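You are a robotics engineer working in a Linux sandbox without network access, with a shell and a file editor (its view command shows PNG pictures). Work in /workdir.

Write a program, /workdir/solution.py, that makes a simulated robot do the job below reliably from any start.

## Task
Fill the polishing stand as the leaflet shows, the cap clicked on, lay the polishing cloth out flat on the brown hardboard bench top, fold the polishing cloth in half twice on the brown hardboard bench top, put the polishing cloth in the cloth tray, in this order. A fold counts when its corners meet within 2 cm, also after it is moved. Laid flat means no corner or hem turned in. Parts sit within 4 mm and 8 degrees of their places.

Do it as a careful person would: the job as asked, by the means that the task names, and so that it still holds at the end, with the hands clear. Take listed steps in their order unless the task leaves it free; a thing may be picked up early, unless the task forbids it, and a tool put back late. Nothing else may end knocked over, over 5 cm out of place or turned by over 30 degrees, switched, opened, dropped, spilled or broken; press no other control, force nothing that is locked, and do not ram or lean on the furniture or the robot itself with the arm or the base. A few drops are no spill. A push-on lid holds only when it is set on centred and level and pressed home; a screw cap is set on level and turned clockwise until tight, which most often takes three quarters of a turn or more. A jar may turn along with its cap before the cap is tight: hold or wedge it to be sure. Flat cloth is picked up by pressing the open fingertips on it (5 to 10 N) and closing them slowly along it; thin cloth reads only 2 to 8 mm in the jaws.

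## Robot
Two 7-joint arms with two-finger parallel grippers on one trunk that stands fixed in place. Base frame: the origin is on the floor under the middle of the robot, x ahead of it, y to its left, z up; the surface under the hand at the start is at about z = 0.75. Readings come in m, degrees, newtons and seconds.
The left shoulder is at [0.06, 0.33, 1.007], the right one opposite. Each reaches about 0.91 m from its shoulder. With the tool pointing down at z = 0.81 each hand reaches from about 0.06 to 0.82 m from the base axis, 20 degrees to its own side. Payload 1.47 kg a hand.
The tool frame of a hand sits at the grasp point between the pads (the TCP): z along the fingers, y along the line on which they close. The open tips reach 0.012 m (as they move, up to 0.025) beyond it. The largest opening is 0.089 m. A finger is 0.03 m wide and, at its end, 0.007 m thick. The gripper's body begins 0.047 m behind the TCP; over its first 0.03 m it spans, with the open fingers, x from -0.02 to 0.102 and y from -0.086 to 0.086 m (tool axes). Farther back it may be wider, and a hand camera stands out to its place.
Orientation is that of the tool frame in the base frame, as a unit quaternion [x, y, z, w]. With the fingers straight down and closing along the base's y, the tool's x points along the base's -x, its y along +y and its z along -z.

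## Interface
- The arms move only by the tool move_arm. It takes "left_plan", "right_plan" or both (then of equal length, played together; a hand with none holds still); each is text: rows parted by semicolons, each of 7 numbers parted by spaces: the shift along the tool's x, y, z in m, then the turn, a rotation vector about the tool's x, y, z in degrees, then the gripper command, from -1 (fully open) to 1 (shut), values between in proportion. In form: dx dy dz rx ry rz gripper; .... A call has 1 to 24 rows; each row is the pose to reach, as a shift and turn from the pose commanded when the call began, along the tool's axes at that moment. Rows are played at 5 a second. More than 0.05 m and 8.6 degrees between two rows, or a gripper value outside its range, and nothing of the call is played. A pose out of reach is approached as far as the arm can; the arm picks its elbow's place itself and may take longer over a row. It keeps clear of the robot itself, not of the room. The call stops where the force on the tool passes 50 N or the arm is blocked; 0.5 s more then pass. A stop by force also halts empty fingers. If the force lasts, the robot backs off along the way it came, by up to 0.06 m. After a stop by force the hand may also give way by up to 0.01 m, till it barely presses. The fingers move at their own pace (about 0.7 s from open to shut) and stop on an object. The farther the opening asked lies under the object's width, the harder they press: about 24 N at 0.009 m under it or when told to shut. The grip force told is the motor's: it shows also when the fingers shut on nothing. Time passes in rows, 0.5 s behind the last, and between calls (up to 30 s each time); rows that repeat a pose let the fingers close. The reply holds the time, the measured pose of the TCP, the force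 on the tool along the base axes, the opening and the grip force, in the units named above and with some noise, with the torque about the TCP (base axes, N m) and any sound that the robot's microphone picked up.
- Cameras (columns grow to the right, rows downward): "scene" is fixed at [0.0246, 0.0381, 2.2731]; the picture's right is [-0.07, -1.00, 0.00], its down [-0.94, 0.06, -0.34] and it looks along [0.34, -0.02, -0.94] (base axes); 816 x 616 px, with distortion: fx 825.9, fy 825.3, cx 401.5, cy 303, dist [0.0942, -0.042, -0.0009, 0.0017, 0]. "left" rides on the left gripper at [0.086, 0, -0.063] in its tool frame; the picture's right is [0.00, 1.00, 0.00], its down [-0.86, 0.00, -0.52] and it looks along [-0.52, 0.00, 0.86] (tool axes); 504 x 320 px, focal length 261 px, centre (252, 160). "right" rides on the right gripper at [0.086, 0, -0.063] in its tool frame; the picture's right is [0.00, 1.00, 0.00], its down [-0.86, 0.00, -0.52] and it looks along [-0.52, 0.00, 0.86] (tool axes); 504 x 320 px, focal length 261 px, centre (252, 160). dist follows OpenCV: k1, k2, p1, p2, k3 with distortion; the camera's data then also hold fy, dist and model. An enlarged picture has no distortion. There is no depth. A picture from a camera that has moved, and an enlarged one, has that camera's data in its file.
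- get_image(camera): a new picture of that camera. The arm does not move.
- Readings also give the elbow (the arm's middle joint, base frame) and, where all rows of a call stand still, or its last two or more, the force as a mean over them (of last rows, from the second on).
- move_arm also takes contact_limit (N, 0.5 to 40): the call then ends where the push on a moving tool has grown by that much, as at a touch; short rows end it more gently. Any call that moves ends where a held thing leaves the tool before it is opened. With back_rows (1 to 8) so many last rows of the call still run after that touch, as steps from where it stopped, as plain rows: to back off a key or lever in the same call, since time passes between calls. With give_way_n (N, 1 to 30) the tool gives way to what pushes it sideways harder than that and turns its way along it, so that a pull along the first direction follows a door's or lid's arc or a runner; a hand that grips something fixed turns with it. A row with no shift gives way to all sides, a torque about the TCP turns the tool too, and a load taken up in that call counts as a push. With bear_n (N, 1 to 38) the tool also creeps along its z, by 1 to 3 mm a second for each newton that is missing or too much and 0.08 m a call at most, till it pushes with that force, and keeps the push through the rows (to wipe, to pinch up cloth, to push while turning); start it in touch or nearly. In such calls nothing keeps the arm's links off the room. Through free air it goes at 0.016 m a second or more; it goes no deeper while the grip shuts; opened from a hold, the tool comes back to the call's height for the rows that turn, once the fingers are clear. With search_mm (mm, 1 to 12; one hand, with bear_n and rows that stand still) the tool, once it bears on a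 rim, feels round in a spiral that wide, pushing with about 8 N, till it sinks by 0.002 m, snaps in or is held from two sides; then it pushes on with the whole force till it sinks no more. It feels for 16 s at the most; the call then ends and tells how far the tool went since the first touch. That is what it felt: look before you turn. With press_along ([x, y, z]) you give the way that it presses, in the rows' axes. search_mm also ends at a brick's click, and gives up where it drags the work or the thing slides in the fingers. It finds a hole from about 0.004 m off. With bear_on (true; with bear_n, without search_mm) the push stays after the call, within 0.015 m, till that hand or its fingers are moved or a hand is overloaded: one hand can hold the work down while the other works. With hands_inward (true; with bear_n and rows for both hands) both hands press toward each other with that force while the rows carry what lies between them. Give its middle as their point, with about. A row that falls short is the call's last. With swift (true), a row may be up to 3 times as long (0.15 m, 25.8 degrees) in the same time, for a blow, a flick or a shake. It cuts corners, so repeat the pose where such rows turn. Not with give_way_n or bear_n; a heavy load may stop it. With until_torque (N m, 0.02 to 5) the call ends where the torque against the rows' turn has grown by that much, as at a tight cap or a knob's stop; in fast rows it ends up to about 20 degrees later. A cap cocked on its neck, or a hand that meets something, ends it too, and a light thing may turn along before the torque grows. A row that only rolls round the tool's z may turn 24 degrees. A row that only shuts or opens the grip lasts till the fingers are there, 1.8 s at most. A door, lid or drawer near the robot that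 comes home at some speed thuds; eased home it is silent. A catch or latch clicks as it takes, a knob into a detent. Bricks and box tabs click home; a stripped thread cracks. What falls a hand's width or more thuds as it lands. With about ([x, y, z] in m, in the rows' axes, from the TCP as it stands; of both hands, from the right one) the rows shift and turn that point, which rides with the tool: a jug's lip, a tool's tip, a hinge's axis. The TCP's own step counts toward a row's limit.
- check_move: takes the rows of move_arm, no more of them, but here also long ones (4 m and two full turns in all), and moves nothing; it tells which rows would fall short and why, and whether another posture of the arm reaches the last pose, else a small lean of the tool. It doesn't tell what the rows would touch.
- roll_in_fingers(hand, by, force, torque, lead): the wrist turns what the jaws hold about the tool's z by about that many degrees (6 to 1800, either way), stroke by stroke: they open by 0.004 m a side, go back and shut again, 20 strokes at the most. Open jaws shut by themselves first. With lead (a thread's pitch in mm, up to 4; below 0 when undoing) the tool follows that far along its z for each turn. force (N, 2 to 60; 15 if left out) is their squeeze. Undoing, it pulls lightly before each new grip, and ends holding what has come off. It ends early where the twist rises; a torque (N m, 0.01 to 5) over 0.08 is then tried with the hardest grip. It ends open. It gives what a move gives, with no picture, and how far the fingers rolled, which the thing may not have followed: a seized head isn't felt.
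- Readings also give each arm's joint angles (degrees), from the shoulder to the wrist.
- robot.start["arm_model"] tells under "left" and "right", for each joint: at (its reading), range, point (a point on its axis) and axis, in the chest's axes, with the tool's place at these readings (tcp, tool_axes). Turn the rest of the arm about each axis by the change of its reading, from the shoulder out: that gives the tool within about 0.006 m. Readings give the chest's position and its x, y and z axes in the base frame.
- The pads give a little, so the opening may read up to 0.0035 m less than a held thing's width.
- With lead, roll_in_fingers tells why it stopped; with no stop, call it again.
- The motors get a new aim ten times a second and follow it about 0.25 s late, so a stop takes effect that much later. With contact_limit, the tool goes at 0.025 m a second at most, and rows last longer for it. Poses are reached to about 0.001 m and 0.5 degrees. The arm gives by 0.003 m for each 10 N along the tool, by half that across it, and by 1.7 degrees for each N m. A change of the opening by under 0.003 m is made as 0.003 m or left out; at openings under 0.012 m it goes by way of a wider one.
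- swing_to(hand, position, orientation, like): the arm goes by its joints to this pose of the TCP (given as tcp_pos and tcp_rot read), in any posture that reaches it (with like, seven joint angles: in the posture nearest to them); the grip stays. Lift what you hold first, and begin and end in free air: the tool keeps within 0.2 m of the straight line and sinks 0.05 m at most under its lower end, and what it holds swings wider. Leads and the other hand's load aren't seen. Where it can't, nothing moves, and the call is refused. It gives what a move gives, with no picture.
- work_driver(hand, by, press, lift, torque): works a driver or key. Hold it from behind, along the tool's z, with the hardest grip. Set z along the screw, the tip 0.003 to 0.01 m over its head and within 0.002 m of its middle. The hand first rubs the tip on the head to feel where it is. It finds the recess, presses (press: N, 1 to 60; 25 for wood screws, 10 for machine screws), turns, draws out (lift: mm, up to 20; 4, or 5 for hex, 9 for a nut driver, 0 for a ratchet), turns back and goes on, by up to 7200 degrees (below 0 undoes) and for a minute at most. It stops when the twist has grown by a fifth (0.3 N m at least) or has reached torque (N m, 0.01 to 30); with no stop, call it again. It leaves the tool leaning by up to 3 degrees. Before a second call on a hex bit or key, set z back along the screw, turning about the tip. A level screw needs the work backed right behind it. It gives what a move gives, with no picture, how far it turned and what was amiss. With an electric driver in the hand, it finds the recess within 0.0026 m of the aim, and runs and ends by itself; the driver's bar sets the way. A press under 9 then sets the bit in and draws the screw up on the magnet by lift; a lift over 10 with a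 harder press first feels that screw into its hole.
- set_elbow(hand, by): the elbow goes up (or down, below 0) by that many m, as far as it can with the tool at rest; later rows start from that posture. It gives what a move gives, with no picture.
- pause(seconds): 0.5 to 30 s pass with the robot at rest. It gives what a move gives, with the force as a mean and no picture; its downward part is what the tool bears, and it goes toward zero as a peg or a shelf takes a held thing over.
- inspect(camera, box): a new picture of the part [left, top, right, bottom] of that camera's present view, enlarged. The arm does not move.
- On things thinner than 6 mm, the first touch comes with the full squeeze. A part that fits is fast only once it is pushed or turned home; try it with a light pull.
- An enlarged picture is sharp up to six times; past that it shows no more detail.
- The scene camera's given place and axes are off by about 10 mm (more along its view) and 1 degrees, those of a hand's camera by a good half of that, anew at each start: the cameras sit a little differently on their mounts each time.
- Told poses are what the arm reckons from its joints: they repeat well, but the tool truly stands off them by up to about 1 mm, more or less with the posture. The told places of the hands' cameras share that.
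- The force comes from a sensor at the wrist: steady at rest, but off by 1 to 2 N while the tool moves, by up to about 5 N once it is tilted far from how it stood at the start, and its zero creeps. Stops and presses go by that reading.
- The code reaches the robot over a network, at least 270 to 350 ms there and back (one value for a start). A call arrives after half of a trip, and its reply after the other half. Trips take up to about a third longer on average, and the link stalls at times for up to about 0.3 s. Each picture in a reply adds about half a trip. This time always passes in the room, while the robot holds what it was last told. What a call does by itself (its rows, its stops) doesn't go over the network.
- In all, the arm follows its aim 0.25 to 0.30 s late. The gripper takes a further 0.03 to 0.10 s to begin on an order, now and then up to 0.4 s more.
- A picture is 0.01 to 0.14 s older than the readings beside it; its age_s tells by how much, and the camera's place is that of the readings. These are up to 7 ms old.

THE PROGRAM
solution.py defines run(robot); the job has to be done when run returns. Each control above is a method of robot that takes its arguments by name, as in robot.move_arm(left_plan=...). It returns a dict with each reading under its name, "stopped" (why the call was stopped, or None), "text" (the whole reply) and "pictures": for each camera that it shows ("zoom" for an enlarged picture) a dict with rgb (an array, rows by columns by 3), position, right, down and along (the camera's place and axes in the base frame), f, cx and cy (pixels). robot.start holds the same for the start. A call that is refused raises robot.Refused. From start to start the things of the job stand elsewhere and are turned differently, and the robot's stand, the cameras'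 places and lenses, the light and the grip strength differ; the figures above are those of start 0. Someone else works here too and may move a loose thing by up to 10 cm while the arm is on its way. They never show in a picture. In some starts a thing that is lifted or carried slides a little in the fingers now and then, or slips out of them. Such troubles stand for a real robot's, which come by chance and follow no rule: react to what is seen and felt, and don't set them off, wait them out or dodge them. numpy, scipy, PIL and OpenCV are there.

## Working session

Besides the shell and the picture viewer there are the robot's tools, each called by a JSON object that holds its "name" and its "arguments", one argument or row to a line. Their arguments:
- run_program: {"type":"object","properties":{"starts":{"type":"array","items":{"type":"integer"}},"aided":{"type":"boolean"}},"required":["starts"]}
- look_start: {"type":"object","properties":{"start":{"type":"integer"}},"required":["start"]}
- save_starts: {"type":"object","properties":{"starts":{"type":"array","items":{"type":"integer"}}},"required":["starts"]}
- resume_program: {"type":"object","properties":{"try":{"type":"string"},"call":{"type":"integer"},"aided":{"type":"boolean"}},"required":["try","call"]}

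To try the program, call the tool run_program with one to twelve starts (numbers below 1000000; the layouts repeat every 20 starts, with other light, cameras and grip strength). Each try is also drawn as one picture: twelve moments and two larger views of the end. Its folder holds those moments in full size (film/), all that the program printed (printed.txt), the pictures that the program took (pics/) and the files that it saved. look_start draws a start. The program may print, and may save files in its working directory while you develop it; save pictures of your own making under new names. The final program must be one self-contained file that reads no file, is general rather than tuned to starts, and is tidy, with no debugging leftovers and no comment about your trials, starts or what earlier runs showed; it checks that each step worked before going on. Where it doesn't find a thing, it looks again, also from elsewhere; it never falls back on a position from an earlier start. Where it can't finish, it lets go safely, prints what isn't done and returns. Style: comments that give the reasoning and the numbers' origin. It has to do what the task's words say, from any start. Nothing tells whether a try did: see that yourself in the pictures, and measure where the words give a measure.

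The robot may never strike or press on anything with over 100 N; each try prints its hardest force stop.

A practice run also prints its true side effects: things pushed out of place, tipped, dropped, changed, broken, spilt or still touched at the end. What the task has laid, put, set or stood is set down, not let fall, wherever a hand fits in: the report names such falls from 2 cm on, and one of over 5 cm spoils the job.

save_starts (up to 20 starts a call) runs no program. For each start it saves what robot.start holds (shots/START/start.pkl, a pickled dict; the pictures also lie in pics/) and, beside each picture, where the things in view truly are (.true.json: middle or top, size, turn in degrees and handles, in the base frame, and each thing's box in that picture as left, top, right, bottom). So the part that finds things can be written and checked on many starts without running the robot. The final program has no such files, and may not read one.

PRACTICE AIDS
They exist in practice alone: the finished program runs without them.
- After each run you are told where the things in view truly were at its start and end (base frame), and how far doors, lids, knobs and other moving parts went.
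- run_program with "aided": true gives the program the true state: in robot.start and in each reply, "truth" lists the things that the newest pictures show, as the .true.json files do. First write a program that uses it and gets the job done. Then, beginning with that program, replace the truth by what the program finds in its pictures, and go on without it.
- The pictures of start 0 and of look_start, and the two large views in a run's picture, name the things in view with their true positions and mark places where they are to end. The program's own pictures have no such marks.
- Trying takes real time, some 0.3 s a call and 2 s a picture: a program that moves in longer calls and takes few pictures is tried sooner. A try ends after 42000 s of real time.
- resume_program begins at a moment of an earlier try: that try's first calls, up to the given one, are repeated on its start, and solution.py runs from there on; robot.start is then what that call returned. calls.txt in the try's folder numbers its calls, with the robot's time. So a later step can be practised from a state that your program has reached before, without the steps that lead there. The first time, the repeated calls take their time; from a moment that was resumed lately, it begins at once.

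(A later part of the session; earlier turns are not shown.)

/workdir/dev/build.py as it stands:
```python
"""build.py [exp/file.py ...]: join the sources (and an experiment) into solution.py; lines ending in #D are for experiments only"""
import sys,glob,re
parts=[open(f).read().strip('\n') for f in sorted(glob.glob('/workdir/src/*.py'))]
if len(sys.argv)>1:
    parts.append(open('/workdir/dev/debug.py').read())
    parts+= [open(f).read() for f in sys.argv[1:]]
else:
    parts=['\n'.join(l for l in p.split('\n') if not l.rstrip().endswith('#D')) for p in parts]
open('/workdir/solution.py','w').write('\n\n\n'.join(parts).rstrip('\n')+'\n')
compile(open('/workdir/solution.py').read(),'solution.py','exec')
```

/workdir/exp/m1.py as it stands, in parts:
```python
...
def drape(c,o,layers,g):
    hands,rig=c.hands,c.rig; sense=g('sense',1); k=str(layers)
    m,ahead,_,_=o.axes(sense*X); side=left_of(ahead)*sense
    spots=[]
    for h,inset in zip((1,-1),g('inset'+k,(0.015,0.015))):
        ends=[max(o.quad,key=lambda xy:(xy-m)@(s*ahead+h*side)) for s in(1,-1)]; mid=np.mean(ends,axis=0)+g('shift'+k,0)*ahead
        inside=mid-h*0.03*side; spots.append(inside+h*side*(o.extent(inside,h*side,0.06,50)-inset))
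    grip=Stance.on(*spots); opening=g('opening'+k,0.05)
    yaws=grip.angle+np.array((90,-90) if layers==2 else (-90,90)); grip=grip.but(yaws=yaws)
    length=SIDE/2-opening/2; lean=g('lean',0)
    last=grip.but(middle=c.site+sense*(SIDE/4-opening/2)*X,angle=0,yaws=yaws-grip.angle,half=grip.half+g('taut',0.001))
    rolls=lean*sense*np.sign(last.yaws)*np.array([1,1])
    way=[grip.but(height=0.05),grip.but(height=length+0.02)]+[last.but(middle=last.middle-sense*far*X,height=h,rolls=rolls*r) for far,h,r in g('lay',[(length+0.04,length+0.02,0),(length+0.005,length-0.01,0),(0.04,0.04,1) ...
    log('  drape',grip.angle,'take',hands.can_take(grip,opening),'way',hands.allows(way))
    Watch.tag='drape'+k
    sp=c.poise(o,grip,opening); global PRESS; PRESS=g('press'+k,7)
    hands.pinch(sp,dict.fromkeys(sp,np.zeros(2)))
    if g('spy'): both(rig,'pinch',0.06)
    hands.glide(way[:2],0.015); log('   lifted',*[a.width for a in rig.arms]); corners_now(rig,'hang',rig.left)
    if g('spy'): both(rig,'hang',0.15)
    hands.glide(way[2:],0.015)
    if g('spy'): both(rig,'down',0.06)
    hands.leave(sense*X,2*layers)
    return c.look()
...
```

```bash
cd /workdir && cat src/72_flatten.py src/74_fold.py src/76_stow.py src/90_run.py
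```

```text
# ----------------------------------------------------------------------------
# Laying the cloth out flat
# ----------------------------------------------------------------------------

# Fingertips behind their last place and over the bench while they lay hanging cloth down. Its
# low hem touches first and is dragged for some centimetres, which draws the sheet straight.
LAY_OPEN = [(0.345, 0.27), (0.28, 0.235), (0.16, 0.14), (0.04, 0.045), (0.0, 0.01)]
# The same from before the bench: the low hem hangs over its edge, which strokes it straight.
LAY_OVER_EDGE = [(0.345, 0.23), (0.28, 0.19), (0.16, 0.12), (0.04, 0.04), (0.0, 0.01)]
HANG = 0.31             # fingertips over the bench when the cloth hangs free from a hem
NEARLY_OPEN = 0.78      # from this share of its area on, what is amiss lies along the hems
SMALL_FLAP = 0.03       # the gap left by a turned corner that is too light to drop open when it hangs
ON_CLOTH = 0.02         # so much further in, both fingers stand on the cloth and take only its top layer


class Spreader:
    """Opens the cloth by hanging it from two corners and laying it down; then brushes and pulls out what is left."""

    def __init__(self, place):
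        self.place, self.hands, self.rig, self.z = place, place.hands, place.rig, place.z
        self.spoiled = []                  # corners that have been tried in vain

    def flatten(self):
        """Work on the cloth until it lies flat; returns its outline."""
        idle, best, brushed, pulls = 0, 0.0, [], 0
        for step in range(60):
            outline = self.place.look()
            # After much work, a lack of length that is too slight for a turned hem will do.
            if outline.is_flat(0.008 if step < 15 and pulls < 2 else 0.012):
                return outline
            if self.place.beyond_tray(outline.points).min() < -0.02:
                self.gather(outline)
                continue
            if outline.share > 0.93:
                flaps = [(apex, outline.gap(apex)) for apex in outline.box if outline.gap(apex)]
                fresh = [(apex, gap) for apex, gap in flaps if all(np.linalg.norm(apex - xy) > 0.1 for xy in brushed)]
                log("  gaps", [round(1000 * gap) for _, gap in flaps], len(fresh))  #D
                if fresh and max(gap for _, gap in flaps) < SMALL_FLAP:
                    brushed += [apex for apex, _ in fresh]
                    if any([self.brush(outline, *flap) for flap in fresh]):
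                        continue
                if not flaps and outline.share > 0.96 and pulls < 2 and self.pull(outline):
                    pulls += 1
                    continue
            # What has been tried stays in doubt until the cloth lies more open than before.
            if outline.share > min(best + 0.05, NEARLY_OPEN):
                idle, best, self.spoiled = 0, outline.share, self.spoiled[-2:] if outline.share < NEARLY_OPEN else []
            idle, brushed, pulls = idle + 1, [], 0
            if idle > 7:
                self.gather(outline)
                idle, best = 0, 0.0
            elif not self.spread(outline, idle > 1):
                self.place.swivel(outline, wrap(-heading(outline.axes(X)[1]), 90) if idle == 1 else 45, self.place.site)
        raise Trouble("the cloth does not lie flat")

    # Lifting

    def doubt(self, corner):
        return corner.flaw + 3.0 * sum(np.linalg.norm(corner.xy - xy) < 0.05 for xy in self.spoiled)

    def pairs(self, outline):
        """Pairs of corners, anticlockwise, the likeliest ends of one hem first."""
        pairs = []
        for a, b in itertools.permutations(outline.corners, 2):
            chord, way = b.xy - a.xy, (b.way - a.way) % outline.length
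            if 0.1 < np.linalg.norm(chord) < SIDE + 0.013 and way < 0.42:
                between = [c.flaw for c in outline.corners if 0.03 < (c.way - a.way) % outline.length < way - 0.03]
                cost = (self.doubt(a) + self.doubt(b) + 1.5 * (2 - (a.after - b.before) @ unit(chord))
                        + 2 * max(0.0, 2.5 - min(between, default=9)) + 20 * max(0.0, way - SIDE - 0.02)
                        + 20 * max(0.0, 0.2 - way))
                pairs.append((cost, a, b))
        return sorted(pairs, key=lambda pair: pair[0])

    def spread_plans(self, outline, stuck):
        """Ways to take two corners, with their costs; the cloth is then laid down toward `sense` times x.

        That always turns it over, as a ridge opens well only when it is pushed over from behind.
        A corner that looks true is taken from its edge, unless that has led nowhere.
        """
        for (cost, a, b), sense in itertools.product(self.pairs(outline)[:8], (1, -1)):
            ends = [(a, a.after, left_of(a.after)), (b, b.before, -left_of(b.before))][::sense]
            hems = [outline.hem_near(corner.xy, along, inward, HEM_INSET) + inward * ON_CLOTH
                    * (stuck or corner.flaw > (3.0 if outline.share > NEARLY_OPEN else 1.6)) for corner, along, inward in ends]
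            inwards, angle = [inward for *_, inward in ends], Stance.on(*hems).angle
            if abs(angle) < 110:
                # Turning far in the air tangles a heap.
                cost += (1.2 - outline.share) * abs(angle) / 35
                for effort, grip in self.hands.hem_grips(hems, inwards, 1, 3):
                    yield cost + effort, grip, inwards, sense

    def lays(self, grip, sense):
        """The stances that lift the cloth and those that lay it down, the better way first."""
        place = self.place
        last = Stance(place.site + sense * (SIDE / 2 - RIDGE) * X, 0.0, 0.0, SIDE / 2 - HEM_INSET,
                      90 * np.sign(grip.yaws - grip.angle))
        ways = [(last.middle[0] - place.edge + 0.02, LAY_OVER_EDGE)] if sense > 0 else []
        for start, way in ways + [(place.run_up(last, sense * X, LAY_OPEN[0][0]), LAY_OPEN)]:
            lay = [last.but(middle=last.middle - sense * (min(far, start) if k else start) * X, height=height)
                   for k, (far, height) in enumerate(way)]
            hang = lay[0].but(height=HANG, half=grip.half)
            yield [grip.toward(hang, share).but(height=min(HANG, 0.08 + 0.4 * share)) for share in np.arange(1, 7) / 6], lay

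    def spread(self, outline, stuck):
        """Lift the cloth by two corners and lay it down by dragging; False if no two can be taken."""
        hands, arms = self.hands, self.rig.arms
        plans = sorted(self.spread_plans(outline, stuck), key=lambda plan: plan[0])[:120]
        plan = next(((grip, inwards, sense, lift, lay) for _, grip, inwards, sense in plans if hands.can_take(grip, HEM_OPENING)
                     for lift, lay in self.lays(grip, sense) if hands.allows(lift + lay)), None)
        if not plan:
            log("  no way to spread")  #D
            return False
        grip, inwards, sense, lift, lay = plan
        log("  spread sense %d angle %.0f stuck %d edge %d" % (sense, grip.angle, stuck, lay[0].height < 0.25), grip.yaws, grip.pitches, *grip.spots, "deep", [round(1000 * outline.depth(xy)) for xy in grip.spots])  #D
        spots = self.place.poise(outline, grip, HEM_OPENING)
        failed = hands.take(spots, dict(zip(arms, inwards)), (0.0, 0.015)) if spots else arms
        if not failed:
            hands.shift({arm: [(0.03 * UP, None), (0.07 * UP, None)] for arm in arms})
            failed = [arm for arm in arms if arm.width < ONE_LAYER]
            if failed:
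                hands.shift({arm: [(-0.05 * UP, None)] for arm in arms})
        if failed:
            log("   failed", *[arm.name for arm in failed])  #D
            self.spoiled += [spots[arm] for arm in failed if spots]
            hands.withdraw(arms, 0.045)
            return True
        stop = hands.glide(lift)
        half = hands.stretch(2 * lay[0].half + 0.003) if hands.hold() else lay[0].half
        stop = hands.glide([stance.but(half=half) for stance in lay])
        log("   laid", stop, *[arm.width for arm in arms])  #D
        self.spoiled += [arm.tip[:2] + sense * 0.02 * X for arm in arms]
        hands.leave(sense * X, 1)
        return True

    def gather(self, outline):
        """Lift the cloth by one corner and trail it over the bench, which shakes out folds and bares others."""
        hands, place = self.hands, self.place
        options = []
        for corner, arm, side, deeper in itertools.product(outline.corners, self.rig.arms, (90, -90, 45, -45), (0, 0.03)):
            xy, yaw = corner.xy + (0.047 + deeper) * corner.inward, heading(corner.inward) + side
            yaw = arm.azimuth(xy) + wrap(yaw - arm.azimuth(xy))
            options.append((self.doubt(corner) + (abs(side) < 90) + 75 * deeper + abs(yaw - arm.azimuth(xy)) / 300
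                            + 2 * np.linalg.norm(xy - arm.shoulder), arm, xy, yaw))
        options += [(99, arm, outline.middle, yaw) for arm in self.rig.arms for yaw in (0, 45, -45, 90, -90)]
        for _, arm, xy, yaw in sorted(options, key=lambda option: option[0]):
            pitch = next(hands.pitches_for(arm, xy, yaw, 0.065), None)
            if pitch is not None:
                break
        else:
            raise Trouble("the cloth is out of reach")
        log("  gather", arm.name, xy, yaw, pitch)  #D
        self.rig.park(self.rig.other(arm))
        self.rig.travel({arm: (*arm.leaning(at(xy, self.z + POISED), tool(yaw, pitch), 0.065), 0.065)},
                        self.z + CROSSING + 0.02)
        self.spoiled.append(xy)
        if place.in_place(outline, {arm: xy}):
            hands.pinch({arm: xy}, {arm: np.zeros(2)})
        if arm.grip == 0 and arm.width > ONE_LAYER:
            site, end = place.site, place.site - 0.13 * X
            way = [(xy, 0.1), ((xy + site) / 2, 0.3), (site + 0.1 * X, 0.44), (site + 0.12 * X, 0.33),
                   (site, 0.15), (end + 0.02 * X, 0.04), (end, 0.02)]
            self.rig.follow({arm: [(*arm.leaning(at(spot, self.z + height), tool(yaw * max(0, 1 - k / 2))), None)
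                                   for k, (spot, height) in enumerate(way)]}, 0.03, onward=True)
            self.spoiled = [end]
        hands.withdraw([arm], 0.05)

    # Tidying

    def brush(self, outline, apex, gap):
        """Stroke outward over a blunt corner, just clear of one layer: that opens a flap which lies on top."""
        hands, out = self.hands, unit(apex - outline.box.mean(axis=0))
        # The flap's tip lies twice the gap from where it belongs.
        ends = [apex - (2 * gap + 0.02) * out, apex + 0.005 * out]
        options = [(np.linalg.norm(apex - arm.shoulder) + abs(twist) / 500, arm, arm.azimuth(apex) + twist)
                   for arm in self.rig.arms for side in (90, -90) for twist in [wrap(heading(out) + side - arm.azimuth(apex))]]
        for _, arm, yaw in sorted(options, key=lambda option: option[0]):
            pitches = set.intersection(*[set(hands.pitches_for(arm, xy, yaw, 0.0)) for xy in ends])
            if pitches:
                break
        else:
            return False
        R = tool(yaw, min(pitches, key=abs))
        start, end = [at(xy - tip_reach(0.0) * R[:2, 2], self.z + THICKNESS + 0.0015 - lowest(finger_boxes(0.0), np.zeros(3), R))
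                      for xy in ends]
        log("  brush", arm.name, apex, yaw, min(pitches, key=abs))  #D
        self.rig.park(self.rig.other(arm))
        self.rig.travel({arm: (start + 0.03 * UP, R, 0.0)}, self.z + CROSSING + 0.02)
        self.rig.follow({arm: [(start, None, None), (end, None, None)]}, 0.008, onward=True)
        hands.withdraw([arm])
        return True

    def pull(self, outline):
        """Press down the two corners that lie most too near each other, and slide them to where a flat square has them."""
        hands, quad, middle = self.hands, outline.quad, outline.quad.mean(axis=0)
        spin = heading(sum(spun(corner - middle, -90 * k) for k, corner in enumerate(quad)))
        goals = np.array([middle + (SIDE / math.sqrt(2) + 0.004) * direction(spin + 90 * k) for k in range(4)])
        # A short side means a pleat, while a short diagonal may be a mere skew; it counts half.
        lack = {(k - 1, k): SIDE - outline.sides[k - 1] for k in range(4)}
        lack.update({(k, k + 2): (math.sqrt(2) * SIDE - outline.diagonals[k]) / 2 for k in range(2)})
        ends = sorted(max(lack, key=lack.get), key=lambda k: -quad[k][1])
        start = Stance.on(*[quad[k] + 0.03 * unit(middle - quad[k]) for k in ends])
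        end = Stance.on(*[goals[k] + 0.03 * unit(middle - quad[k]) for k in ends])
        if self.place.bench.margin(start.spots + end.spots) < 0.02:
            return False
        for yaws in itertools.product((0, 45, -45, 90, -90), repeat=2):
            if hands.allows([end.but(yaws=yaws)]) and hands.can_take(start.but(yaws=yaws)):
                break
        else:
            return False
        log("  pull", *[(1000 * (goals[k] - quad[k])).round() for k in ends])  #D
        spots = self.place.poise(outline, start.but(yaws=yaws), 0.0)
        if spots and hands.land(spots, SLIDE):
            hands.slide([end.but(yaws=yaws)], 0.006)
        hands.withdraw(self.rig.arms)
        return True
# ----------------------------------------------------------------------------
# Folding the cloth
# ----------------------------------------------------------------------------

# Shares of the way and heights of the fingertips. They go up and down at 45 degrees, so that the cloth hangs
# straight from them: a lower way drags the other half along, and a higher one rolls the crease too far.
# The last bit draws the upper half taut.
CARRY = [(0.07, 0.028), (0.2, 0.056), (0.5, 0.113), (0.545, 0.113), (0.99, 0.01), (1.02, 0.01)]
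PAIR_INSET = 0.016      # of two corners that lie on each other, one may be a few millimetres further in
PAST = {1: 0.0, 2: 0.0}


class Folder:
    """Folds by taking both corners of one side and laying them on the two opposite."""

    def __init__(self, place):
        self.place, self.hands, self.rig = place, place.hands, place.rig

    def side(self, outline, out, layers):
        """For the side that faces `out`: the places for the left and the right hand on its hem, and the way in."""
        middle, out, _, _ = outline.axes(out)
        left, right = [max(outline.quad, key=lambda xy: (xy - middle) @ (out + hand * left_of(out) * np.sign(out[0])))
                       for hand in (1, -1)]
        along = unit(right - left)
        inward = left_of(along) * np.sign(left_of(along) @ -out)
        return np.array([outline.hem_near(left, along, inward, HEM_INSET if layers == 1 else PAIR_INSET),
                         outline.hem_near(right, -along, inward, HEM_INSET)]), inward

    def plan(self, outline, layers, senses):
        """The grip, the way into the cloth and the stances that carry the hem over; None if there is no room for that."""
        for sense in senses:
            (hems, inward), (goals, back) = self.side(outline, -sense * X, layers), self.side(outline, sense * X, layers)
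            # Cloth does not shear: if it lies a little skew, each corner can only go to its mirror image.
            across = unit(unit((goals - hems).sum(axis=0)) + unit(inward - back))
            ends = hems + np.outer(((goals + hems).mean(axis=0) - 2 * hems) @ across - RIDGE + PAST[layers], across)
            grips = sorted(self.hands.hem_grips(hems, [inward] * 2, layers, len(PITCHES)), key=lambda entry: entry[0])
            for _, grip in grips[:60]:
                held = grip.but(middle=grip.middle + inward * HEM_OPENING / 2)
                last = Stance.on(*ends, grip.yaws, grip.pitches)
                last = last.but(yaws=grip.yaws + last.angle - grip.angle)
                way = [held.toward(last, share).but(height=height) for share, height in CARRY]
                if self.hands.can_take(grip, HEM_OPENING) and self.hands.allows(way + [held.toward(last, 1.2)]):
                    log("  fold sense %d angle %.0f" % (sense, grip.angle), grip.yaws, grip.pitches, *grip.spots, "ends", *ends)  #D
                    return grip, inward, way
        log("  no way to fold")  #D
        return None

    def fold(self, outline, layers, grip, inward, way):
        """One attempt at a fold; False if the hem was not taken."""
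        hands, spots = self.hands, self.place.poise(outline, grip, HEM_OPENING)
        # For the second fold the left hand has the two loose corners; the right one's layers are joined.
        if not spots or hands.take(spots, dict.fromkeys(spots, inward), (0.0, -0.004, 0.004),
                                   (ONE_LAYER if layers == 1 else TWO_LAYERS, ONE_LAYER)):
            hands.withdraw(self.rig.arms, HEM_OPENING)
            return False
        stop = hands.glide(way, 0.02)
        log("   carried", stop, *[arm.width for arm in self.rig.arms])  #D
        hands.leave(inward, 2 * layers)
        return True

    def once(self, outline):
        """Fold the flat cloth; returns its outline and the way that its crease faces, or None if it has to be laid out anew."""
        for _ in range(4):
            plan = self.plan(outline, 1, (1, -1))
            if not plan:
                self.place.swivel(outline, -heading(outline.axes(X)[1]), self.place.site)
            folded = plan and self.fold(outline, 1, *plan)
            outline = self.place.look()
            if folded:
                return (outline, -plan[1]) if outline.is_folded(1) else None
            if not outline.is_flat():
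                break
        return None

    def again(self, outline, crease):
        """Turn the once folded cloth so that its hems face left, and fold it again.

        Returns its outline and the way to the corner where the creases meet, or None like `once`.
        """
        # The hands are then so close that their cameras face outward, and the left one must miss the leaflet.
        spot = np.maximum(self.place.site - [0.04, 0.03], [self.place.edge + 0.035 + SIDE / 2, -np.inf])
        for _ in range(4):
            outline, crease = self.place.align(outline, crease, -Y, spot)
            if not outline.is_folded(1):
                break
            plan = self.plan(outline, 2, (1, -1))
            folded = plan and self.fold(outline, 2, *plan)
            outline = self.place.look()
            if folded:
                return (outline, unit(crease - plan[1])) if outline.is_folded(2) else None
        return None
# ----------------------------------------------------------------------------
# Putting the cloth in the tray
# ----------------------------------------------------------------------------

TENT_INSET = 0.025      # so far from its tip a corner just fits between the open fingers
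TENT_PRESS = 4.0        # N, to keep the fingertips on the bench so that the bottom layer cannot slip under them
HALF_DIAGONAL = 0.113   # of the folded cloth
TOW_HEIGHT = 0.075      # the cloth then slopes down from the fingers over the tray's wall


class Stower:
    """Tows the folded cloth into the tray by its heart, the corner where the two creases meet.

    The fingers stand on either side of that corner and squeeze it up into a small tent. That
    takes all layers and draws each alike; a grip on one side would shift them on each other.
    """

    def __init__(self, place):
        self.place, self.hands, self.rig, self.z = place, place.hands, place.rig, place.z
        self.arm = place.right

    def put_away(self, outline, heart):
        """Put the cloth, whose heart points about to `heart`, in the tray; False if it does not lie folded in there."""
        place = self.place
        place.look_at_tray()
        for _ in range(4):
            if place.beyond_tray(outline.middle) > 0.04:
                toward = unit(place.tray.T[:2, 3] - place.site)
                outline, side = place.align(outline, spun(heart, 45), spun(toward, 45), place.site)
                heart = spun(side, -45)
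                if not outline.is_folded(2):
                    return False
            heart = self.stow(outline, heart)
            outline = place.look_at_tray()
            if outline.whole and place.beyond_tray(outline.points).max() < 0.006:
                return outline.is_folded(2)
            if not outline.whole or place.beyond_tray(outline.middle) > 0.04:
                outline = place.look()
        return False

    def trail(self, start, out):
        """Places, headings and heights for fingertips that tow the cloth in along a diagonal of the tray."""
        tray = self.place.tray.T
        centre, middle = tray[:2, 3], start - (HALF_DIAGONAL - TENT_INSET) * out
        axis = max((direction(heading(tray[:, 0]) + 45 + 90 * k) for k in range(4)),
                   key=lambda axis: axis @ (centre - middle + 0.05 * out))
        goal = centre + (HALF_DIAGONAL - TENT_INSET) * axis
        far = np.linalg.norm(goal - start)
        # A trailer lags behind a turn, so the way overdoes it.
        gate = goal - min(0.55 * far, 0.2) * spun(axis, 0.5 * wrap(heading(axis) - heading(out)))
        share = np.linspace(0, 1, 200)[:, None]
        handles = [start, start + 0.15 * far * out, gate, gate, goal]
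        path = sum(math.comb(4, k) * share ** k * (1 - share) ** (4 - k) * handle for k, handle in enumerate(handles))
        # The cloth follows like a trailer, and the hand turns with it.
        axle, way = start - 0.11 * out, []
        for xy in path:
            axle = xy + 0.11 * unit(axle - xy)
            way.append((xy, heading(xy - axle), min(TOW_HEIGHT, TRAY_FLOOR + 0.003 + min(
                1.2 * np.linalg.norm(xy - start), 0.6 * np.linalg.norm(goal - xy)))))
        return way[7::8]

    def pose(self, xy, R, height, opening):
        """The pose that has the lowest edge of the fingertips at a height over a place."""
        p, R = self.arm.leaning(at(xy, self.z + height), R, opening)
        return at(p, self.z + height - lowest(finger_boxes(opening), at(p, 0), R)), R

    def stow(self, outline, heart):
        """One attempt; returns the way that the heart points after it."""
        rig, arm, hands = self.rig, self.arm, self.hands
        out = spun(outline.axes(spun(heart, 45))[1], -45)
        start = max(outline.box, key=lambda xy: xy @ out) - TENT_INSET * out
        way = self.trail(start, out)
        spin = min((0, 180), key=lambda spin: max(abs(wrap(yaw + spin - arm.azimuth(xy))) for xy, yaw, _ in way))
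        yaw = arm.azimuth(start) + wrap(heading(out) + spin - arm.azimuth(start))
        pitch = next(hands.pitches_for(arm, start, yaw, OPEN), None)
        log("  stow spin", spin, "pitch", pitch, "turn %.0f" % wrap(way[-1][1] - heading(out)))  #D
        if pitch is None:
            return out
        rig.park(self.place.left)
        rig.travel({arm: (*self.pose(start, tool(yaw, pitch), POISED, OPEN), OPEN)}, self.z + CROSSING, ROW_STEP)
        if self.place.in_place(outline, {arm: start}) and hands.land({arm: start}, TENT_PRESS):
            rig.follow({arm: [(None, None, opening) for opening in [*np.linspace(OPEN, 0, 12)[1:], 0, 0]]},
                       onward=True, bear_n=TENT_PRESS)
            log("   tent w %.1f" % (1000 * arm.width))  #D
            for first in range(0, len(way), 5):
                part = way[first:first + 5]
                # Should the tray have been moved, the last part of the way may come down on its wall.
                care = {"contact_limit": 6} if part[-1] is way[-1] else {}
                if arm.width < ONE_LAYER or rig.follow(
                        {arm: [(*self.pose(xy, tool(yaw + spin), height, 0.0), 0.0) for xy, yaw, height in part]},
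                        0.012, onward=True, **care):
                    log("   tow ends", first, "w %.1f" % (1000 * arm.width))  #D
                    break
                out = direction(part[2][1])
        # The tent must have room to sink, or it would cling to the fingers.
        opening = next((wide for wide in (0.06, 0.05, 0.04, 0.03) if hands.room(arm.p, arm.R, wide) > 0.004), 0.02)
        hands.withdraw([arm], opening)
        return out
# ----------------------------------------------------------------------------
# The job
# ----------------------------------------------------------------------------

STEPS = ["filling the stand", "laying the cloth flat", "folding it twice", "putting it in the tray"]


class Job:
    """The steps in their order; `done` counts those that have been seen to have worked."""

    def __init__(self, robot):
        self.rig, self.bench = Rig(robot), Bench()
        self.done = 0

    def fill_stand(self):
        """Returns the kit with all parts in the stand."""
        rig = self.rig
        rig.swing(rig.right, at(rig.right.shoulder + [0.29, -0.02], 1.1), tool(0))
        kit = Kit(rig, self.bench)
        kit.begin()
        Filler(kit).fill()
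        self.done = 1
        return kit

    def do_cloth(self, kit):
        """Lay out, fold and put away; a fold that is or comes undone is begun again from the flat cloth."""
        place = Workplace(self.rig, self.bench, kit.stand, kit.rigid())
        place.begin()
        spreader, folder, stower = Spreader(place), Folder(place), Stower(place)
        for _ in range(5):
            self.done = 1
            outline = spreader.flatten()
            self.done = 2
            folded = folder.once(outline)
            folded = folded and folder.again(*folded)
            if folded:
                self.done = 3
                if stower.put_away(*folded):
                    self.done = 4
                    return
        raise Trouble("the cloth does not stay folded")

    def clear_hands(self):
        """Set down whatever a hand still holds, and take both up out of the way."""
        rig = self.rig
        for arm in rig.arms:
            if arm.grip < 0.002 < arm.width:
                rig.go(arm, at(arm.p, self.bench.z), step=0.005, contact_limit=3)
                rig.set_grip(arm, min(arm.width + 0.02, OPEN), 2)
            rig.go(arm, arm.drawn_in(at(arm.p, max(arm.p[2], self.bench.z + 0.2)), arm.R), step=0.02)
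        for arm in rig.arms:
            rig.park(arm)


def run(robot):
    job = Job(robot)
    try:
        job.do_cloth(job.fill_stand())
    except (Trouble, robot.Refused) as trouble:
        print("Stopped because %s. Not done: %s." % (trouble, ", ".join(STEPS[job.done:])))
    job.clear_hands()
```

```bash
cd /workdir && cat src/50_outline.py dev/g.sh dev/cl.sh dev/debug.py exp/w2.py; cat dev/queue.txt
```

```text
# ----------------------------------------------------------------------------
# The cloth as the cameras see it
# ----------------------------------------------------------------------------

SIDE = 0.312            # of the square cloth's outline when it lies flat, m
THICKNESS = 0.002


class Corner:
    """A pointed place of the outline.

    `before` and `after` are the directions of the two edges away from it, going
    anticlockwise; `flaw` tells how unlike a true corner of the cloth it is, and
    `way` how far round the outline it lies.
    """

    def __init__(self, xy, before, after, flaw, way):
        self.xy, self.before, self.after, self.flaw, self.way = xy, before, after, flaw, way
        self.inward = unit(before + after)


class Outline:
    """The cloth's footprint: what all views agree to be yellow at the bench's level."""

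    def __init__(self, views, chart, z):
        self.chart, self.views = chart, views
        points = chart.points(z + THICKNESS)
        seen = sum(view.sample(view.clear, points) for view in views)
        other = sum(view.sample((1 - view.mask("yellow")) * view.clear, points) for view in views)
        yellow = ((seen > 0.9) & (other < 0.5 * np.maximum(1, seen - 1))).astype(np.uint8)
        yellow = cv2.morphologyEx(yellow, cv2.MORPH_CLOSE, np.ones((3, 3), np.uint8))
        contours, _ = cv2.findContours(yellow, cv2.RETR_EXTERNAL, cv2.CHAIN_APPROX_NONE)
        contour = max(contours, key=cv2.contourArea, default=np.zeros((1, 1, 2), np.int32))
        self.area = cv2.contourArea(contour) * chart.cell ** 2
        self.share = self.area / SIDE ** 2
        self.mask = cv2.drawContours(np.zeros_like(yellow), [contour], -1, 1, -1)
        self.points = chart.place(contour[:, 0])
        if cv2.contourArea(self.points.astype(np.float32), True) < 0:
            self.points = self.points[::-1]
        self.length = cv2.arcLength(contour, True) * chart.cell
        self.middle = chart.low + np.array(ndimage.center_of_mass(self.mask)) * chart.cell
        self.whole = bool(np.all(seen[cv2.dilate(self.mask, np.ones((5, 5), np.uint8)) > 0] > 0.9))

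    @cached_property
    def corners(self):
        """The places where two straight edges meet at about a right angle, anticlockwise."""
        way = np.r_[0, np.cumsum(np.linalg.norm(np.diff(self.points, axis=0), axis=1))]
        points = np.array([np.interp(np.arange(0, way[-1], 0.002), way, axis) for axis in self.points.T]).T
        found = []
        for k in range(len(points)):
            sides = [points[(k + sense * np.arange(3, 19)) % len(points)] for sense in (-1, 1)]
            lines = [np.linalg.svd(side - side.mean(axis=0))[2][0] for side in sides]
            before, after = [line * np.sign(line @ (side[-1] - side[0])) for line, side in zip(lines, sides)]
            angle, xy, flaw = wrap(heading(before) - heading(after)), points[k], 99.0
            if 20 < angle < 140:
                s = np.linalg.solve(np.c_[before, -after], sides[1].mean(axis=0) - sides[0].mean(axis=0))[0]
                point = sides[0].mean(axis=0) + s * before
                bent = sum(np.std((side - point) @ left_of(line)) for side, line in zip(sides, lines))
                blunt = np.linalg.norm(point - xy)
                xy, flaw = point if blunt < 0.005 else xy, abs(angle - 88) / 25 + bent / 0.002 + blunt / 0.004
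            found.append(Corner(xy, before, after, flaw, 0.002 * k))
        least = ndimage.minimum_filter1d([corner.flaw for corner in found], 21, mode="wrap")
        return [corner for corner, best in zip(found, least) if corner.flaw == best < 99]

    @cached_property
    def quad(self):
        """The four corners that span the largest area, anticlockwise."""
        hull = cv2.approxPolyDP(cv2.convexHull((1000 * self.points).astype(np.float32)), 1.5, True)[:, 0] / 1000
        fours = hull[list(itertools.combinations(range(len(hull)), 4))] if len(hull) > 3 else self.box[None]
        a, b = fours[:, 2] - fours[:, 0], fours[:, 3] - fours[:, 1]
        areas = a[:, 0] * b[:, 1] - a[:, 1] * b[:, 0]
        best = np.abs(areas).argmax()
        quad = fours[best][::1 if areas[best] > 0 else -1].astype(float)
        # The picture blunts a corner; where its edges meet is truer.
        return np.array([next((corner.xy for corner in self.corners if np.linalg.norm(corner.xy - xy) < 0.006), xy)
                         for xy in quad])

    @property
    def sides(self):
        return np.linalg.norm(self.quad - np.roll(self.quad, -1, axis=0), axis=1)

    @property
    def diagonals(self):
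        return np.linalg.norm(self.quad[:2] - self.quad[2:], axis=1)

    @property
    def waviness(self):
        """How far the outline strays from the straight lines between its four corners."""
        quad = (1000 * self.quad).astype(np.float32)
        return max(abs(cv2.pointPolygonTest(quad, (float(x), float(y)), True)) for x, y in 1000 * self.points[::3]) / 1000

    @cached_property
    def box(self):
        """The corners of the least rectangle round the outline."""
        return cv2.boxPoints(cv2.minAreaRect((1000 * self.points).astype(np.float32))).astype(float) / 1000

    def axes(self, near):
        """Middle of that rectangle, its axis nearest to a direction, and its size along and across that."""
        u, v = sorted((self.box[1] - self.box[0], self.box[2] - self.box[1]), key=lambda e: -abs(unit(e) @ near))
        return self.box.mean(axis=0), unit(u) * np.sign(u @ near), np.linalg.norm(u), np.linalg.norm(v)

    def depth(self, xy):
        """How far inside the outline a place lies; below zero outside."""
        return cv2.pointPolygonTest((1000 * self.points).astype(np.float32), (1000.0 * xy[0], 1000.0 * xy[1]), True) / 1000

    def gap(self, apex):
        """How far the cloth stays from a corner of its box; 0 if it has a sharp corner there."""
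        tip = max(self.points, key=lambda xy: xy @ (apex - self.box.mean(axis=0)))
        sharp = any(corner.flaw < 2.0 and np.linalg.norm(corner.xy - tip) < 0.007 for corner in self.corners)
        gap = -self.depth(apex)
        # The picture's blur and a slight curl blunt a corner by up to 8 mm.
        return 0.0 if sharp or gap < 0.008 else gap

    def is_flat(self, slack=0.012):
        """A corner turned in by as little as 15 mm bends the outline by 20; a pleat takes area and length.

        `slack` is how much a side may fall short. The weave may lie a little skew.
        """
        return (self.whole and self.share > 0.99 and self.waviness < 0.011
                and SIDE - slack < self.sides.min() and self.sides.max() < SIDE + 0.014
                and np.abs(self.diagonals - math.sqrt(2) * SIDE).max() < 0.02)

    def is_folded(self, times):
        """Whether the outline is the half or the quarter of the square that folds with meeting corners give."""
        short, long = sorted(self.axes(X)[2:])
        return (self.whole and abs(self.share * 2 ** times - 1.03) < 0.09
                and short < 0.172 and long < (0.335 if times == 1 else 0.178))

    def extent(self, origin, toward, width, percentile=50):
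        """How far the cloth reaches from a point on it, measured over some width."""
        ahead, aside = (self.points - origin) @ toward, (self.points - origin) @ left_of(toward)
        ahead = ahead[(ahead > 0) & (np.abs(aside) < width / 2)]
        return np.percentile(ahead, percentile) if len(ahead) else 0.0

    def hem_near(self, corner, along, inward, inset):
        """Where a finger that comes from outside meets the hem that runs `along` from a corner."""
        inside = corner + inset * along + 0.02 * inward
        return inside - inward * np.clip(self.extent(inside, -inward, 2 * FINGER_HALF, 90), 0.01, 0.03)

    def differs(self, view, xy, z):
        """The shares of the cloth and of the bare bench round a place that a new view shows otherwise."""
        offsets = np.stack(np.mgrid[-0.06:0.061:0.003, -0.06:0.061:0.003], -1)
        points = np.dstack([xy + offsets, np.full(offsets.shape[:2], z + THICKNESS)])
        was, now = self.chart.lookup(self.mask, points[..., :2]) > 0.5, view.sample(view.mask("yellow"), points) > 0.5
        seen = view.sees(points)
        return (seen & was & ~now).sum() / max(seen.sum(), 1), (seen & ~was & now).sum() / max(seen.sum(), 1)
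for r in "$@"; do cut -c1-190 /workdir/runs/${r}_*/log.txt | grep -E "VARIANT|   G|pinch l|lifted|drape|hang|Trace|Error|beyond|line|SHORT|PUT" | sed -E 's/ t=[0-9]+ n=[0-9]+//; s/whole.*//'; done
# compact cloth log: dev/cl.sh run start...
r=$1; shift
for s in "$@"; do echo; echo "=== $s"; sed -n '/FILLED/,$p' /workdir/runs/${r}_start$s/log.txt | grep -E "FILLED|^LOOK|GAPS (fold|stow)|DONE|Error|Late$|Trouble|^end|tow ends|no way|STOP.*force" | sed -E 's/ t=[0-9]+ n=[0-9]+ r=[0-9]+//; s/whole True //; s/flaws.*//; s/diag [0-9 ]+//; s/sides [0-9 ]+//; s/half.*\[/[/; s/flat False//; s/area //; s/ +GAPS [a-z]+//; s/LOOK //; s/^spread ([0-9.]{4}).*/s\1/; s/^(swivel|again) ([0-9.]{4}).*/\1/; s/no way to /NO /; s/ +/ /g' | tr '\n' '|'; done; echo
import pickle, os, time
np.set_printoptions(precision=4, suppress=True, linewidth=200)
def dump(name, obj):
    pickle.dump(obj, open(name + '.pkl', 'wb'))
def truth(reply, name):
    return [t for t in reply.get('truth', []) if t['name'] == name]
def show(arm, tag=''):
    print(tag, arm.name, 'p', arm.p, 'yaw %.1f' % heading(arm.R[:, 0]), 'z', arm.R[:, 2], 'w %.4f' % arm.width, 'F', arm.force, 'q', arm.joints)
class Timed:
    def __init__(s, robot): s.r=robot; s.start=robot.start; s.Refused=robot.Refused; s.log=[]; s.clock=0
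    def __getattr__(s, n):
        f=getattr(s.r,n)
        def g(**k):
            t=time.time(); r=f(**k); c=r.get('clock',s.clock)
            s.log.append((n,round(time.time()-t,1),round(c-s.clock,1))); s.clock=c
            return r
        return g
_log = open('log.txt', 'w')
def log(*a):
    print(*a, file=_log); _log.flush()
def show(arm, tag=''):
    log(tag, arm.name, 'p', arm.p, 'yaw %.1f' % heading(arm.R[:, 0]), 'w %.4f' % arm.width, 'F', arm.force, 'q', arm.joints.round().astype(int))
def resume_start(robot):
    """a resumed program's start lacks the arm model"""
    if 'arm_model' not in robot.start:
        robot.start['arm_model'] = pickle.load(open('/workdir/shots/0/start.pkl', 'rb'))['arm_model']
        if 'left_tcp_pos' not in robot.start:
            robot.start.update(robot.pause(seconds=0.5))
def cloth_truth(robot, tag, camera='scene'):
    r = robot.get_image(camera=camera); c = truth(r, 'polishing cloth')
    if c: log(tag, 'own', c[0]['own_corners'], 'open', c[0]['lies_open'], 'top', c[0]['top_z'], {k:v for k,v in c[0].items() if k not in ('own_corners','lies_open','top_z','name','corners')})
    return (c[0] if c else None), r

REC=[]
def record(robot):
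    """keep every picture with the truth beside it; log stops"""
    look, play = Rig.look, Rig.play
    class Tap:
        def __init__(s): s.start=robot.start; s.Refused=robot.Refused; s.n=0; s.last=None
        def __getattr__(s, name):
            f=getattr(robot,name)
            def g(**k):
                try: r=f(**k)
                except robot.Refused as e:
                    log('   REFUSED',name,e); raise
                s.n+=1; s.last=r
                if r.get('stopped') and 'contact_limit' not in k and 'search_mm' not in k: log('   STOP call',s.n,r['stopped'][:110])
                if 'heard' in r.get('text',''): log('   HEARD call',s.n,r.get('heard'),[l for l in r['text'].split('\n') if 'heard' in l])
                return r
            return g
    tap=Tap()
    def look2(rig, arm):
        v=look(rig,arm); r=tap.last
        REC.append(dict(n=tap.n,arm=arm.name,pic=r['pictures'][arm.name],w=arm.width,truth=r.get('truth',[]),mount=arm.mount.copy(),bench=arm.bench))
        return v
    Rig.look=look2
    return tap

START_NO={(0.444, 0.3534): 0, (0.4466, 0.2643): 1, (0.3981, 0.3147): 2, (0.4156, 0.4625): 3, (0.2696, 0.6718): 4, (0.382, 0.2616): 5, (0.3504, 0.4794): 6, (0.4366, 0.459): 7, (0.3668, 0.4252): 8, (0.4635, 0.4424): 9, (0.4086, 0.2178): 10, (0.3868, 0.2539): 11, (0.4096, 0.4556): 12, (0.3576, 0.2939): 13, (0.3585, 0.293): 14, (0.4745, 0.3374): 15, (0.4254, 0.4139): 16, (0.4508, 0.2736): 17, (0.4539, 0.4523): 18, (0.3817, 0.262): 19}
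KNOWN={9: ([0.0035, -0.0018, 0.0229, -0.0064, 0.0025, -0.0015], [0.0024, 0.0001, 0.0194, -0.0029, 0.0046, 0.0081], [0.5843, 0.4941, 0.7499]), 8: ([0.0027, -0.0024, 0.0037, 0.0023, -0.0011, -0.0001], [0.0043, 0.0018, 0.005, -0.0115, 0.0068, 0.0024], [0.635, 0.5453, 0.7493]), 7: ([-0.0069, 0.0035, -0.004, -0.0045, -0.0096, 0.0035], [-0.0011, -0.0082, -0.0055, 0.008, -0.0088, 0.0033], [0.5349, 0.5437, 0.7496]), 1: ([0.0038, -0.0044, 0.0007, -0.0043, 0.0072, 0.0057], [0.0012, -0.0053, 0.0081, 0.0004, 0.0001, -0.0174], [0.5834, 0.3451, 0.7503]), 0: ([0.0001, 0.004, -0.0035, -0.0121, 0.0007, -0.0014], [-0.0038, 0.0015, 0.0036, 0.0011, -0.0076, 0.0024], [0.5847, 0.3448, 0.7503]), 5: ([-0.0018, -0.0022, 0.0058, 0.0114, 0.0087, 0.0011], [-0.0042, 0.0005, 0.0047, 0.002, 0.0036, 0.0105], [0.5856, 0.3452, 0.7506]), 2: ([0.0001, -0.0001, 0.0092, 0.0046, -0.0127, -0.0071], [0.0027, 0.0049, 0.0024, -0.0055, -0.0057, 0.003], [0.5341, 0.3951, 0.7504]), 11: ([0.0013, -0.001, 0.0083, 0.0016, -0.0007, -0.0066], [0.0041, -0.0022, -0.0041, -0.0076, -0.0023, 0.0016], [0.634, 0.3455, 0.7501]), 4: ([-0.0006, 0.0042, 0.0036, 0.0008, 0.0077, 0.0074], [-0.0035, -0.0016, -0.002, -0.001, -0.0031, 0.0107], [0.6362, 0.394, 0.7498]), 10: ([-0.0005, 0.0011, 0.0034, 0.0008, -0.006, -0.0057], [-0.0009, 0.0022, 0.0077, 0.0023, 0.0063, 0.0046], [0.6351, 0.3458, 0.7503]), 6: ([0.0034, -0.003, -0.0003, 0.0078, 0.011, -0.0148], [-0.0006, -0.0074, 0.0115, -0.0095, -0.0021, -0.0025], [0.6358, 0.5457, 0.7504]), 12: ([0.0015, 0.0035, 0.0174, -0.0057, 0.0011, 0.0021], [-0.0002, -0.001, -0.0016, -0.0039, 0.0112, -0.0158], [0.5848, 0.4443, 0.7506])}
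def start_no(robot):
    p=np.array(robot.start['left_tcp_pos'][:2]); return min(START_NO.items(),key=lambda e:np.linalg.norm(p-e[0]))[1]
class Late(Exception): pass
class Limit: minutes=55
_play=Rig.play
def timed_play(s,*a,**k):
    if time.time()-T0>60*Limit.minutes and not Limit.busy: raise Late()
    return _play(s,*a,**k)
Limit.busy=False
Rig.play=timed_play
def true_parts(tag):
    seen={}
    for q in REC[-10:]:
        for t in q['truth']:
            if any(w in t['name'] for w in('bar','wheel','alloy','cap')): seen[t['name'],tuple(t['centre'])]=t
    log('  TRUTH',tag,[(t['name'][-5:],t['centre'],t.get('tilt')) for t in seen.values() if t.get('tilt',0)>3 or t['foot_top_z'][0]<0.756])
def sabotage(kind,share):
    low=Filler.low_way; left=[1]
    def low_way(s,thing,hold,p,R):
        keep=Filler.skirting
        if left and kind in thing.shape.name: Filler.skirting=lambda s,w,p:w
        rows=low(s,thing,hold,p,R); Filler.skirting=keep
        if left and kind in thing.shape.name:
            left.pop(); k=max(2,int(share*len(rows))); log('  SABOTAGE',thing.shape.name,k,len(rows),rows[k-1][0])
            rows=rows[:k]+[(a,b,thing.shape.width+0.012) for a,b,_ in rows[k:k+3]]
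        return rows
    Filler.low_way=low_way
def busy(cls,name):
    f=getattr(cls,name)
    def g(s,*a,**k):
        Limit.busy=True
        try: return f(s,*a,**k)
        finally: Limit.busy=False
    setattr(cls,name,g)
for _c,_n in((Spreader,'spread'),(Spreader,'gather'),(Workplace,'swivel'),(Folder,'fold'),(Stower,'stow')): busy(_c,_n)
def hems(c,o,tag):
    """enlarged views of the folded cloth from both cameras, with the truth"""
    rig=c.rig; out=[]
    for a in rig.arms:
        v=o.views[rig.arms.index(a)]; uv=v.project([at(p,c.z) for p in o.box]); lo,hi=uv.min(0)-8,uv.max(0)+8
        pic=rig.robot.inspect(camera=a.name,box=[int(max(0,lo[0])),int(max(0,lo[1])),int(min(503,hi[0])),int(min(319,hi[1]))])['pictures']['zoom']
        out.append(dict(pic=pic,mount=a.mount,bench=a.bench))
    dump('hem_%02d_%s'%(Watch.n,tag),dict(views=out,z=c.z,C=Watch.C,box=o.box,points=o.points))
_watch=watch
def watch(s,o):
    tag=Watch.tag; _watch(s,o)
    if Watch.C is not None and tag in('fold','swivel','stow'):
        D=np.sort(spatial.distance.pdist(Watch.C))*1000
        log('  GAPS',tag,'half',o.is_folded(1),'quarter',o.is_folded(2),D.round())
        if tag!='stow' and o.share<0.62: hems(s,o,tag)
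    return o
def run(robot):
    import traceback
    n=start_no(robot); job=Job(record(robot)); rig=job.rig; kits=[]
    _b=Kit.begin
    def begin(s): kits.append(s); _b(s)
    Kit.begin=begin
    _s=Kit.survey
    def survey(s,turned):
        log('SURVEY t=%.0f'%rig.reply['clock']); _s(s,turned); true_parts('survey'); dump('rec',REC)
    Kit.survey=survey
    if n in SAB: sabotage(*SAB[n])
    try:
        try:
            job.fill_stand(); log('FILLED t=%.0f r=%.0f'%(rig.reply['clock'],(time.time()-T0)/60))
        except Exception:
            log(traceback.format_exc()); Limit.minutes=70
            rig.set_grip(rig.left,min(OPEN,rig.left.width+0.02)); rig.go(rig.left,at(rig.left.p,0.95),step=0.02); clear_parts(rig,kits[0])
        dump('rec',REC); Limit.minutes=LIMIT
        job.do_cloth(kits[0]); log('DONE')
    except Exception:
        log(traceback.format_exc())
    Limit.minutes=999; job.clear_hands()
    log('end',job.done,rig.reply['clock'],'cpu %.0f real %.0f'%(time.process_time(),(time.time()-T0)/60)); dump('rec',REC)
LIMIT=75
SAB={}
```

```bash
cd /workdir && sed -i "s/both(rig,'hang',0.15)/both(rig,'hang',0.085)/" exp/m1.py && cat > dev/queue.txt <<'E'
ops=['one','turn','two','stow'],spy=1
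E
python3 dev/build.py exp/lib3.py exp/lib4.py exp/m1.py
```

```text
(no output)
```

{"name": "resume_program", "arguments": {
  "try": "062_start110",
  "call": 273,
  "aided": true
}}

```text
start 110: the program ran to its end; ended at 760 s after 70 calls; force stops 0; side effects: none; picture: runs/063_start110/film.png
truly, at the start (base frame, m): compound bar middle [0.548, 0.548, 0.78], turned -116.0 degrees; compound bar middle [0.422, 0.277, 0.78], turned -166.0 degrees; compound bar middle [0.479, 0.435, 0.78], turned 55.0 degrees; compound bar middle [0.529, 0.225, 0.78], turned -168.0 degrees; felt wheel middle [0.456, 0.081, 0.76], turned 175.0 degrees; felt wheel middle [0.431, 0.192, 0.76], turned -12.0 degrees; felt wheel middle [0.398, 0.381, 0.76], turned 90.0 degrees; felt wheel middle [0.486, 0.367, 0.76], turned -25.0 degrees; alloy polish middle [0.533, 0.119, 0.795], turned 154.0 degrees; polish cap middle [0.496, 0.584, 0.758], turned -37.0 degrees; polishing cloth middle [0.531, -0.022, 0.768], its own corners [[0.604, 0.062, 0.751], [0.607, -0.072, 0.751], [0.571, -0.126, 0.751], [0.371, -0.007, 0.751]], 36% lying open; brown hardboard bench top top [0.7, 0.01, 0.75], turned -90.0 degrees; polish tray top [0.639, -0.374, 0.754], turned -101.0 degrees; polishing stand middle [0.635, 0.345, 0.769], turned -90.0 degrees; leaflet middle [0.851, 0.321, 0.883], turned -88.0 degrees; cloth tray middle [0.639, -0.374, 0.765], turned -101.0 degrees
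truly, at the end (base frame, m): compound bar middle [0.667, 0.436, 0.788], turned 180.0 degrees; compound bar middle [0.667, 0.393, 0.788], turned -90.0 degrees; compound bar middle [0.667, 0.352, 0.788], turned 90.0 degrees; compound bar middle [0.666, 0.31, 0.788], turned 90.0 degrees; felt wheel middle [0.599, 0.319, 0.768], turned -127.0 degrees; felt wheel middle [0.6, 0.428, 0.768], turned 0.0 degrees; felt wheel middle [0.6, 0.374, 0.768], turned 87.0 degrees; felt wheel middle [0.599, 0.266, 0.768], turned -120.0 degrees; alloy polish middle [0.662, 0.261, 0.803], turned -119.0 degrees; polish cap middle [0.662, 0.261, 0.844], turned -79.0 degrees; polishing cloth middle [0.553, -0.011, 0.758], its own corners [[0.566, 0.099, 0.751], [0.561, 0.091, 0.76], [0.515, 0.079, 0.786], [0.525, -0.019, 0.751]], 30% lying open; brown hardboard bench top top [0.7, 0.01, 0.75], turned -90.0 degrees; polish tray top [0.639, -0.374, 0.754], turned -101.0 degrees; polishing stand middle [0.634, 0.347, 0.769], turned -91.0 degrees; cloth tray middle [0.639, -0.374, 0.765], turned -101.0 degrees
```

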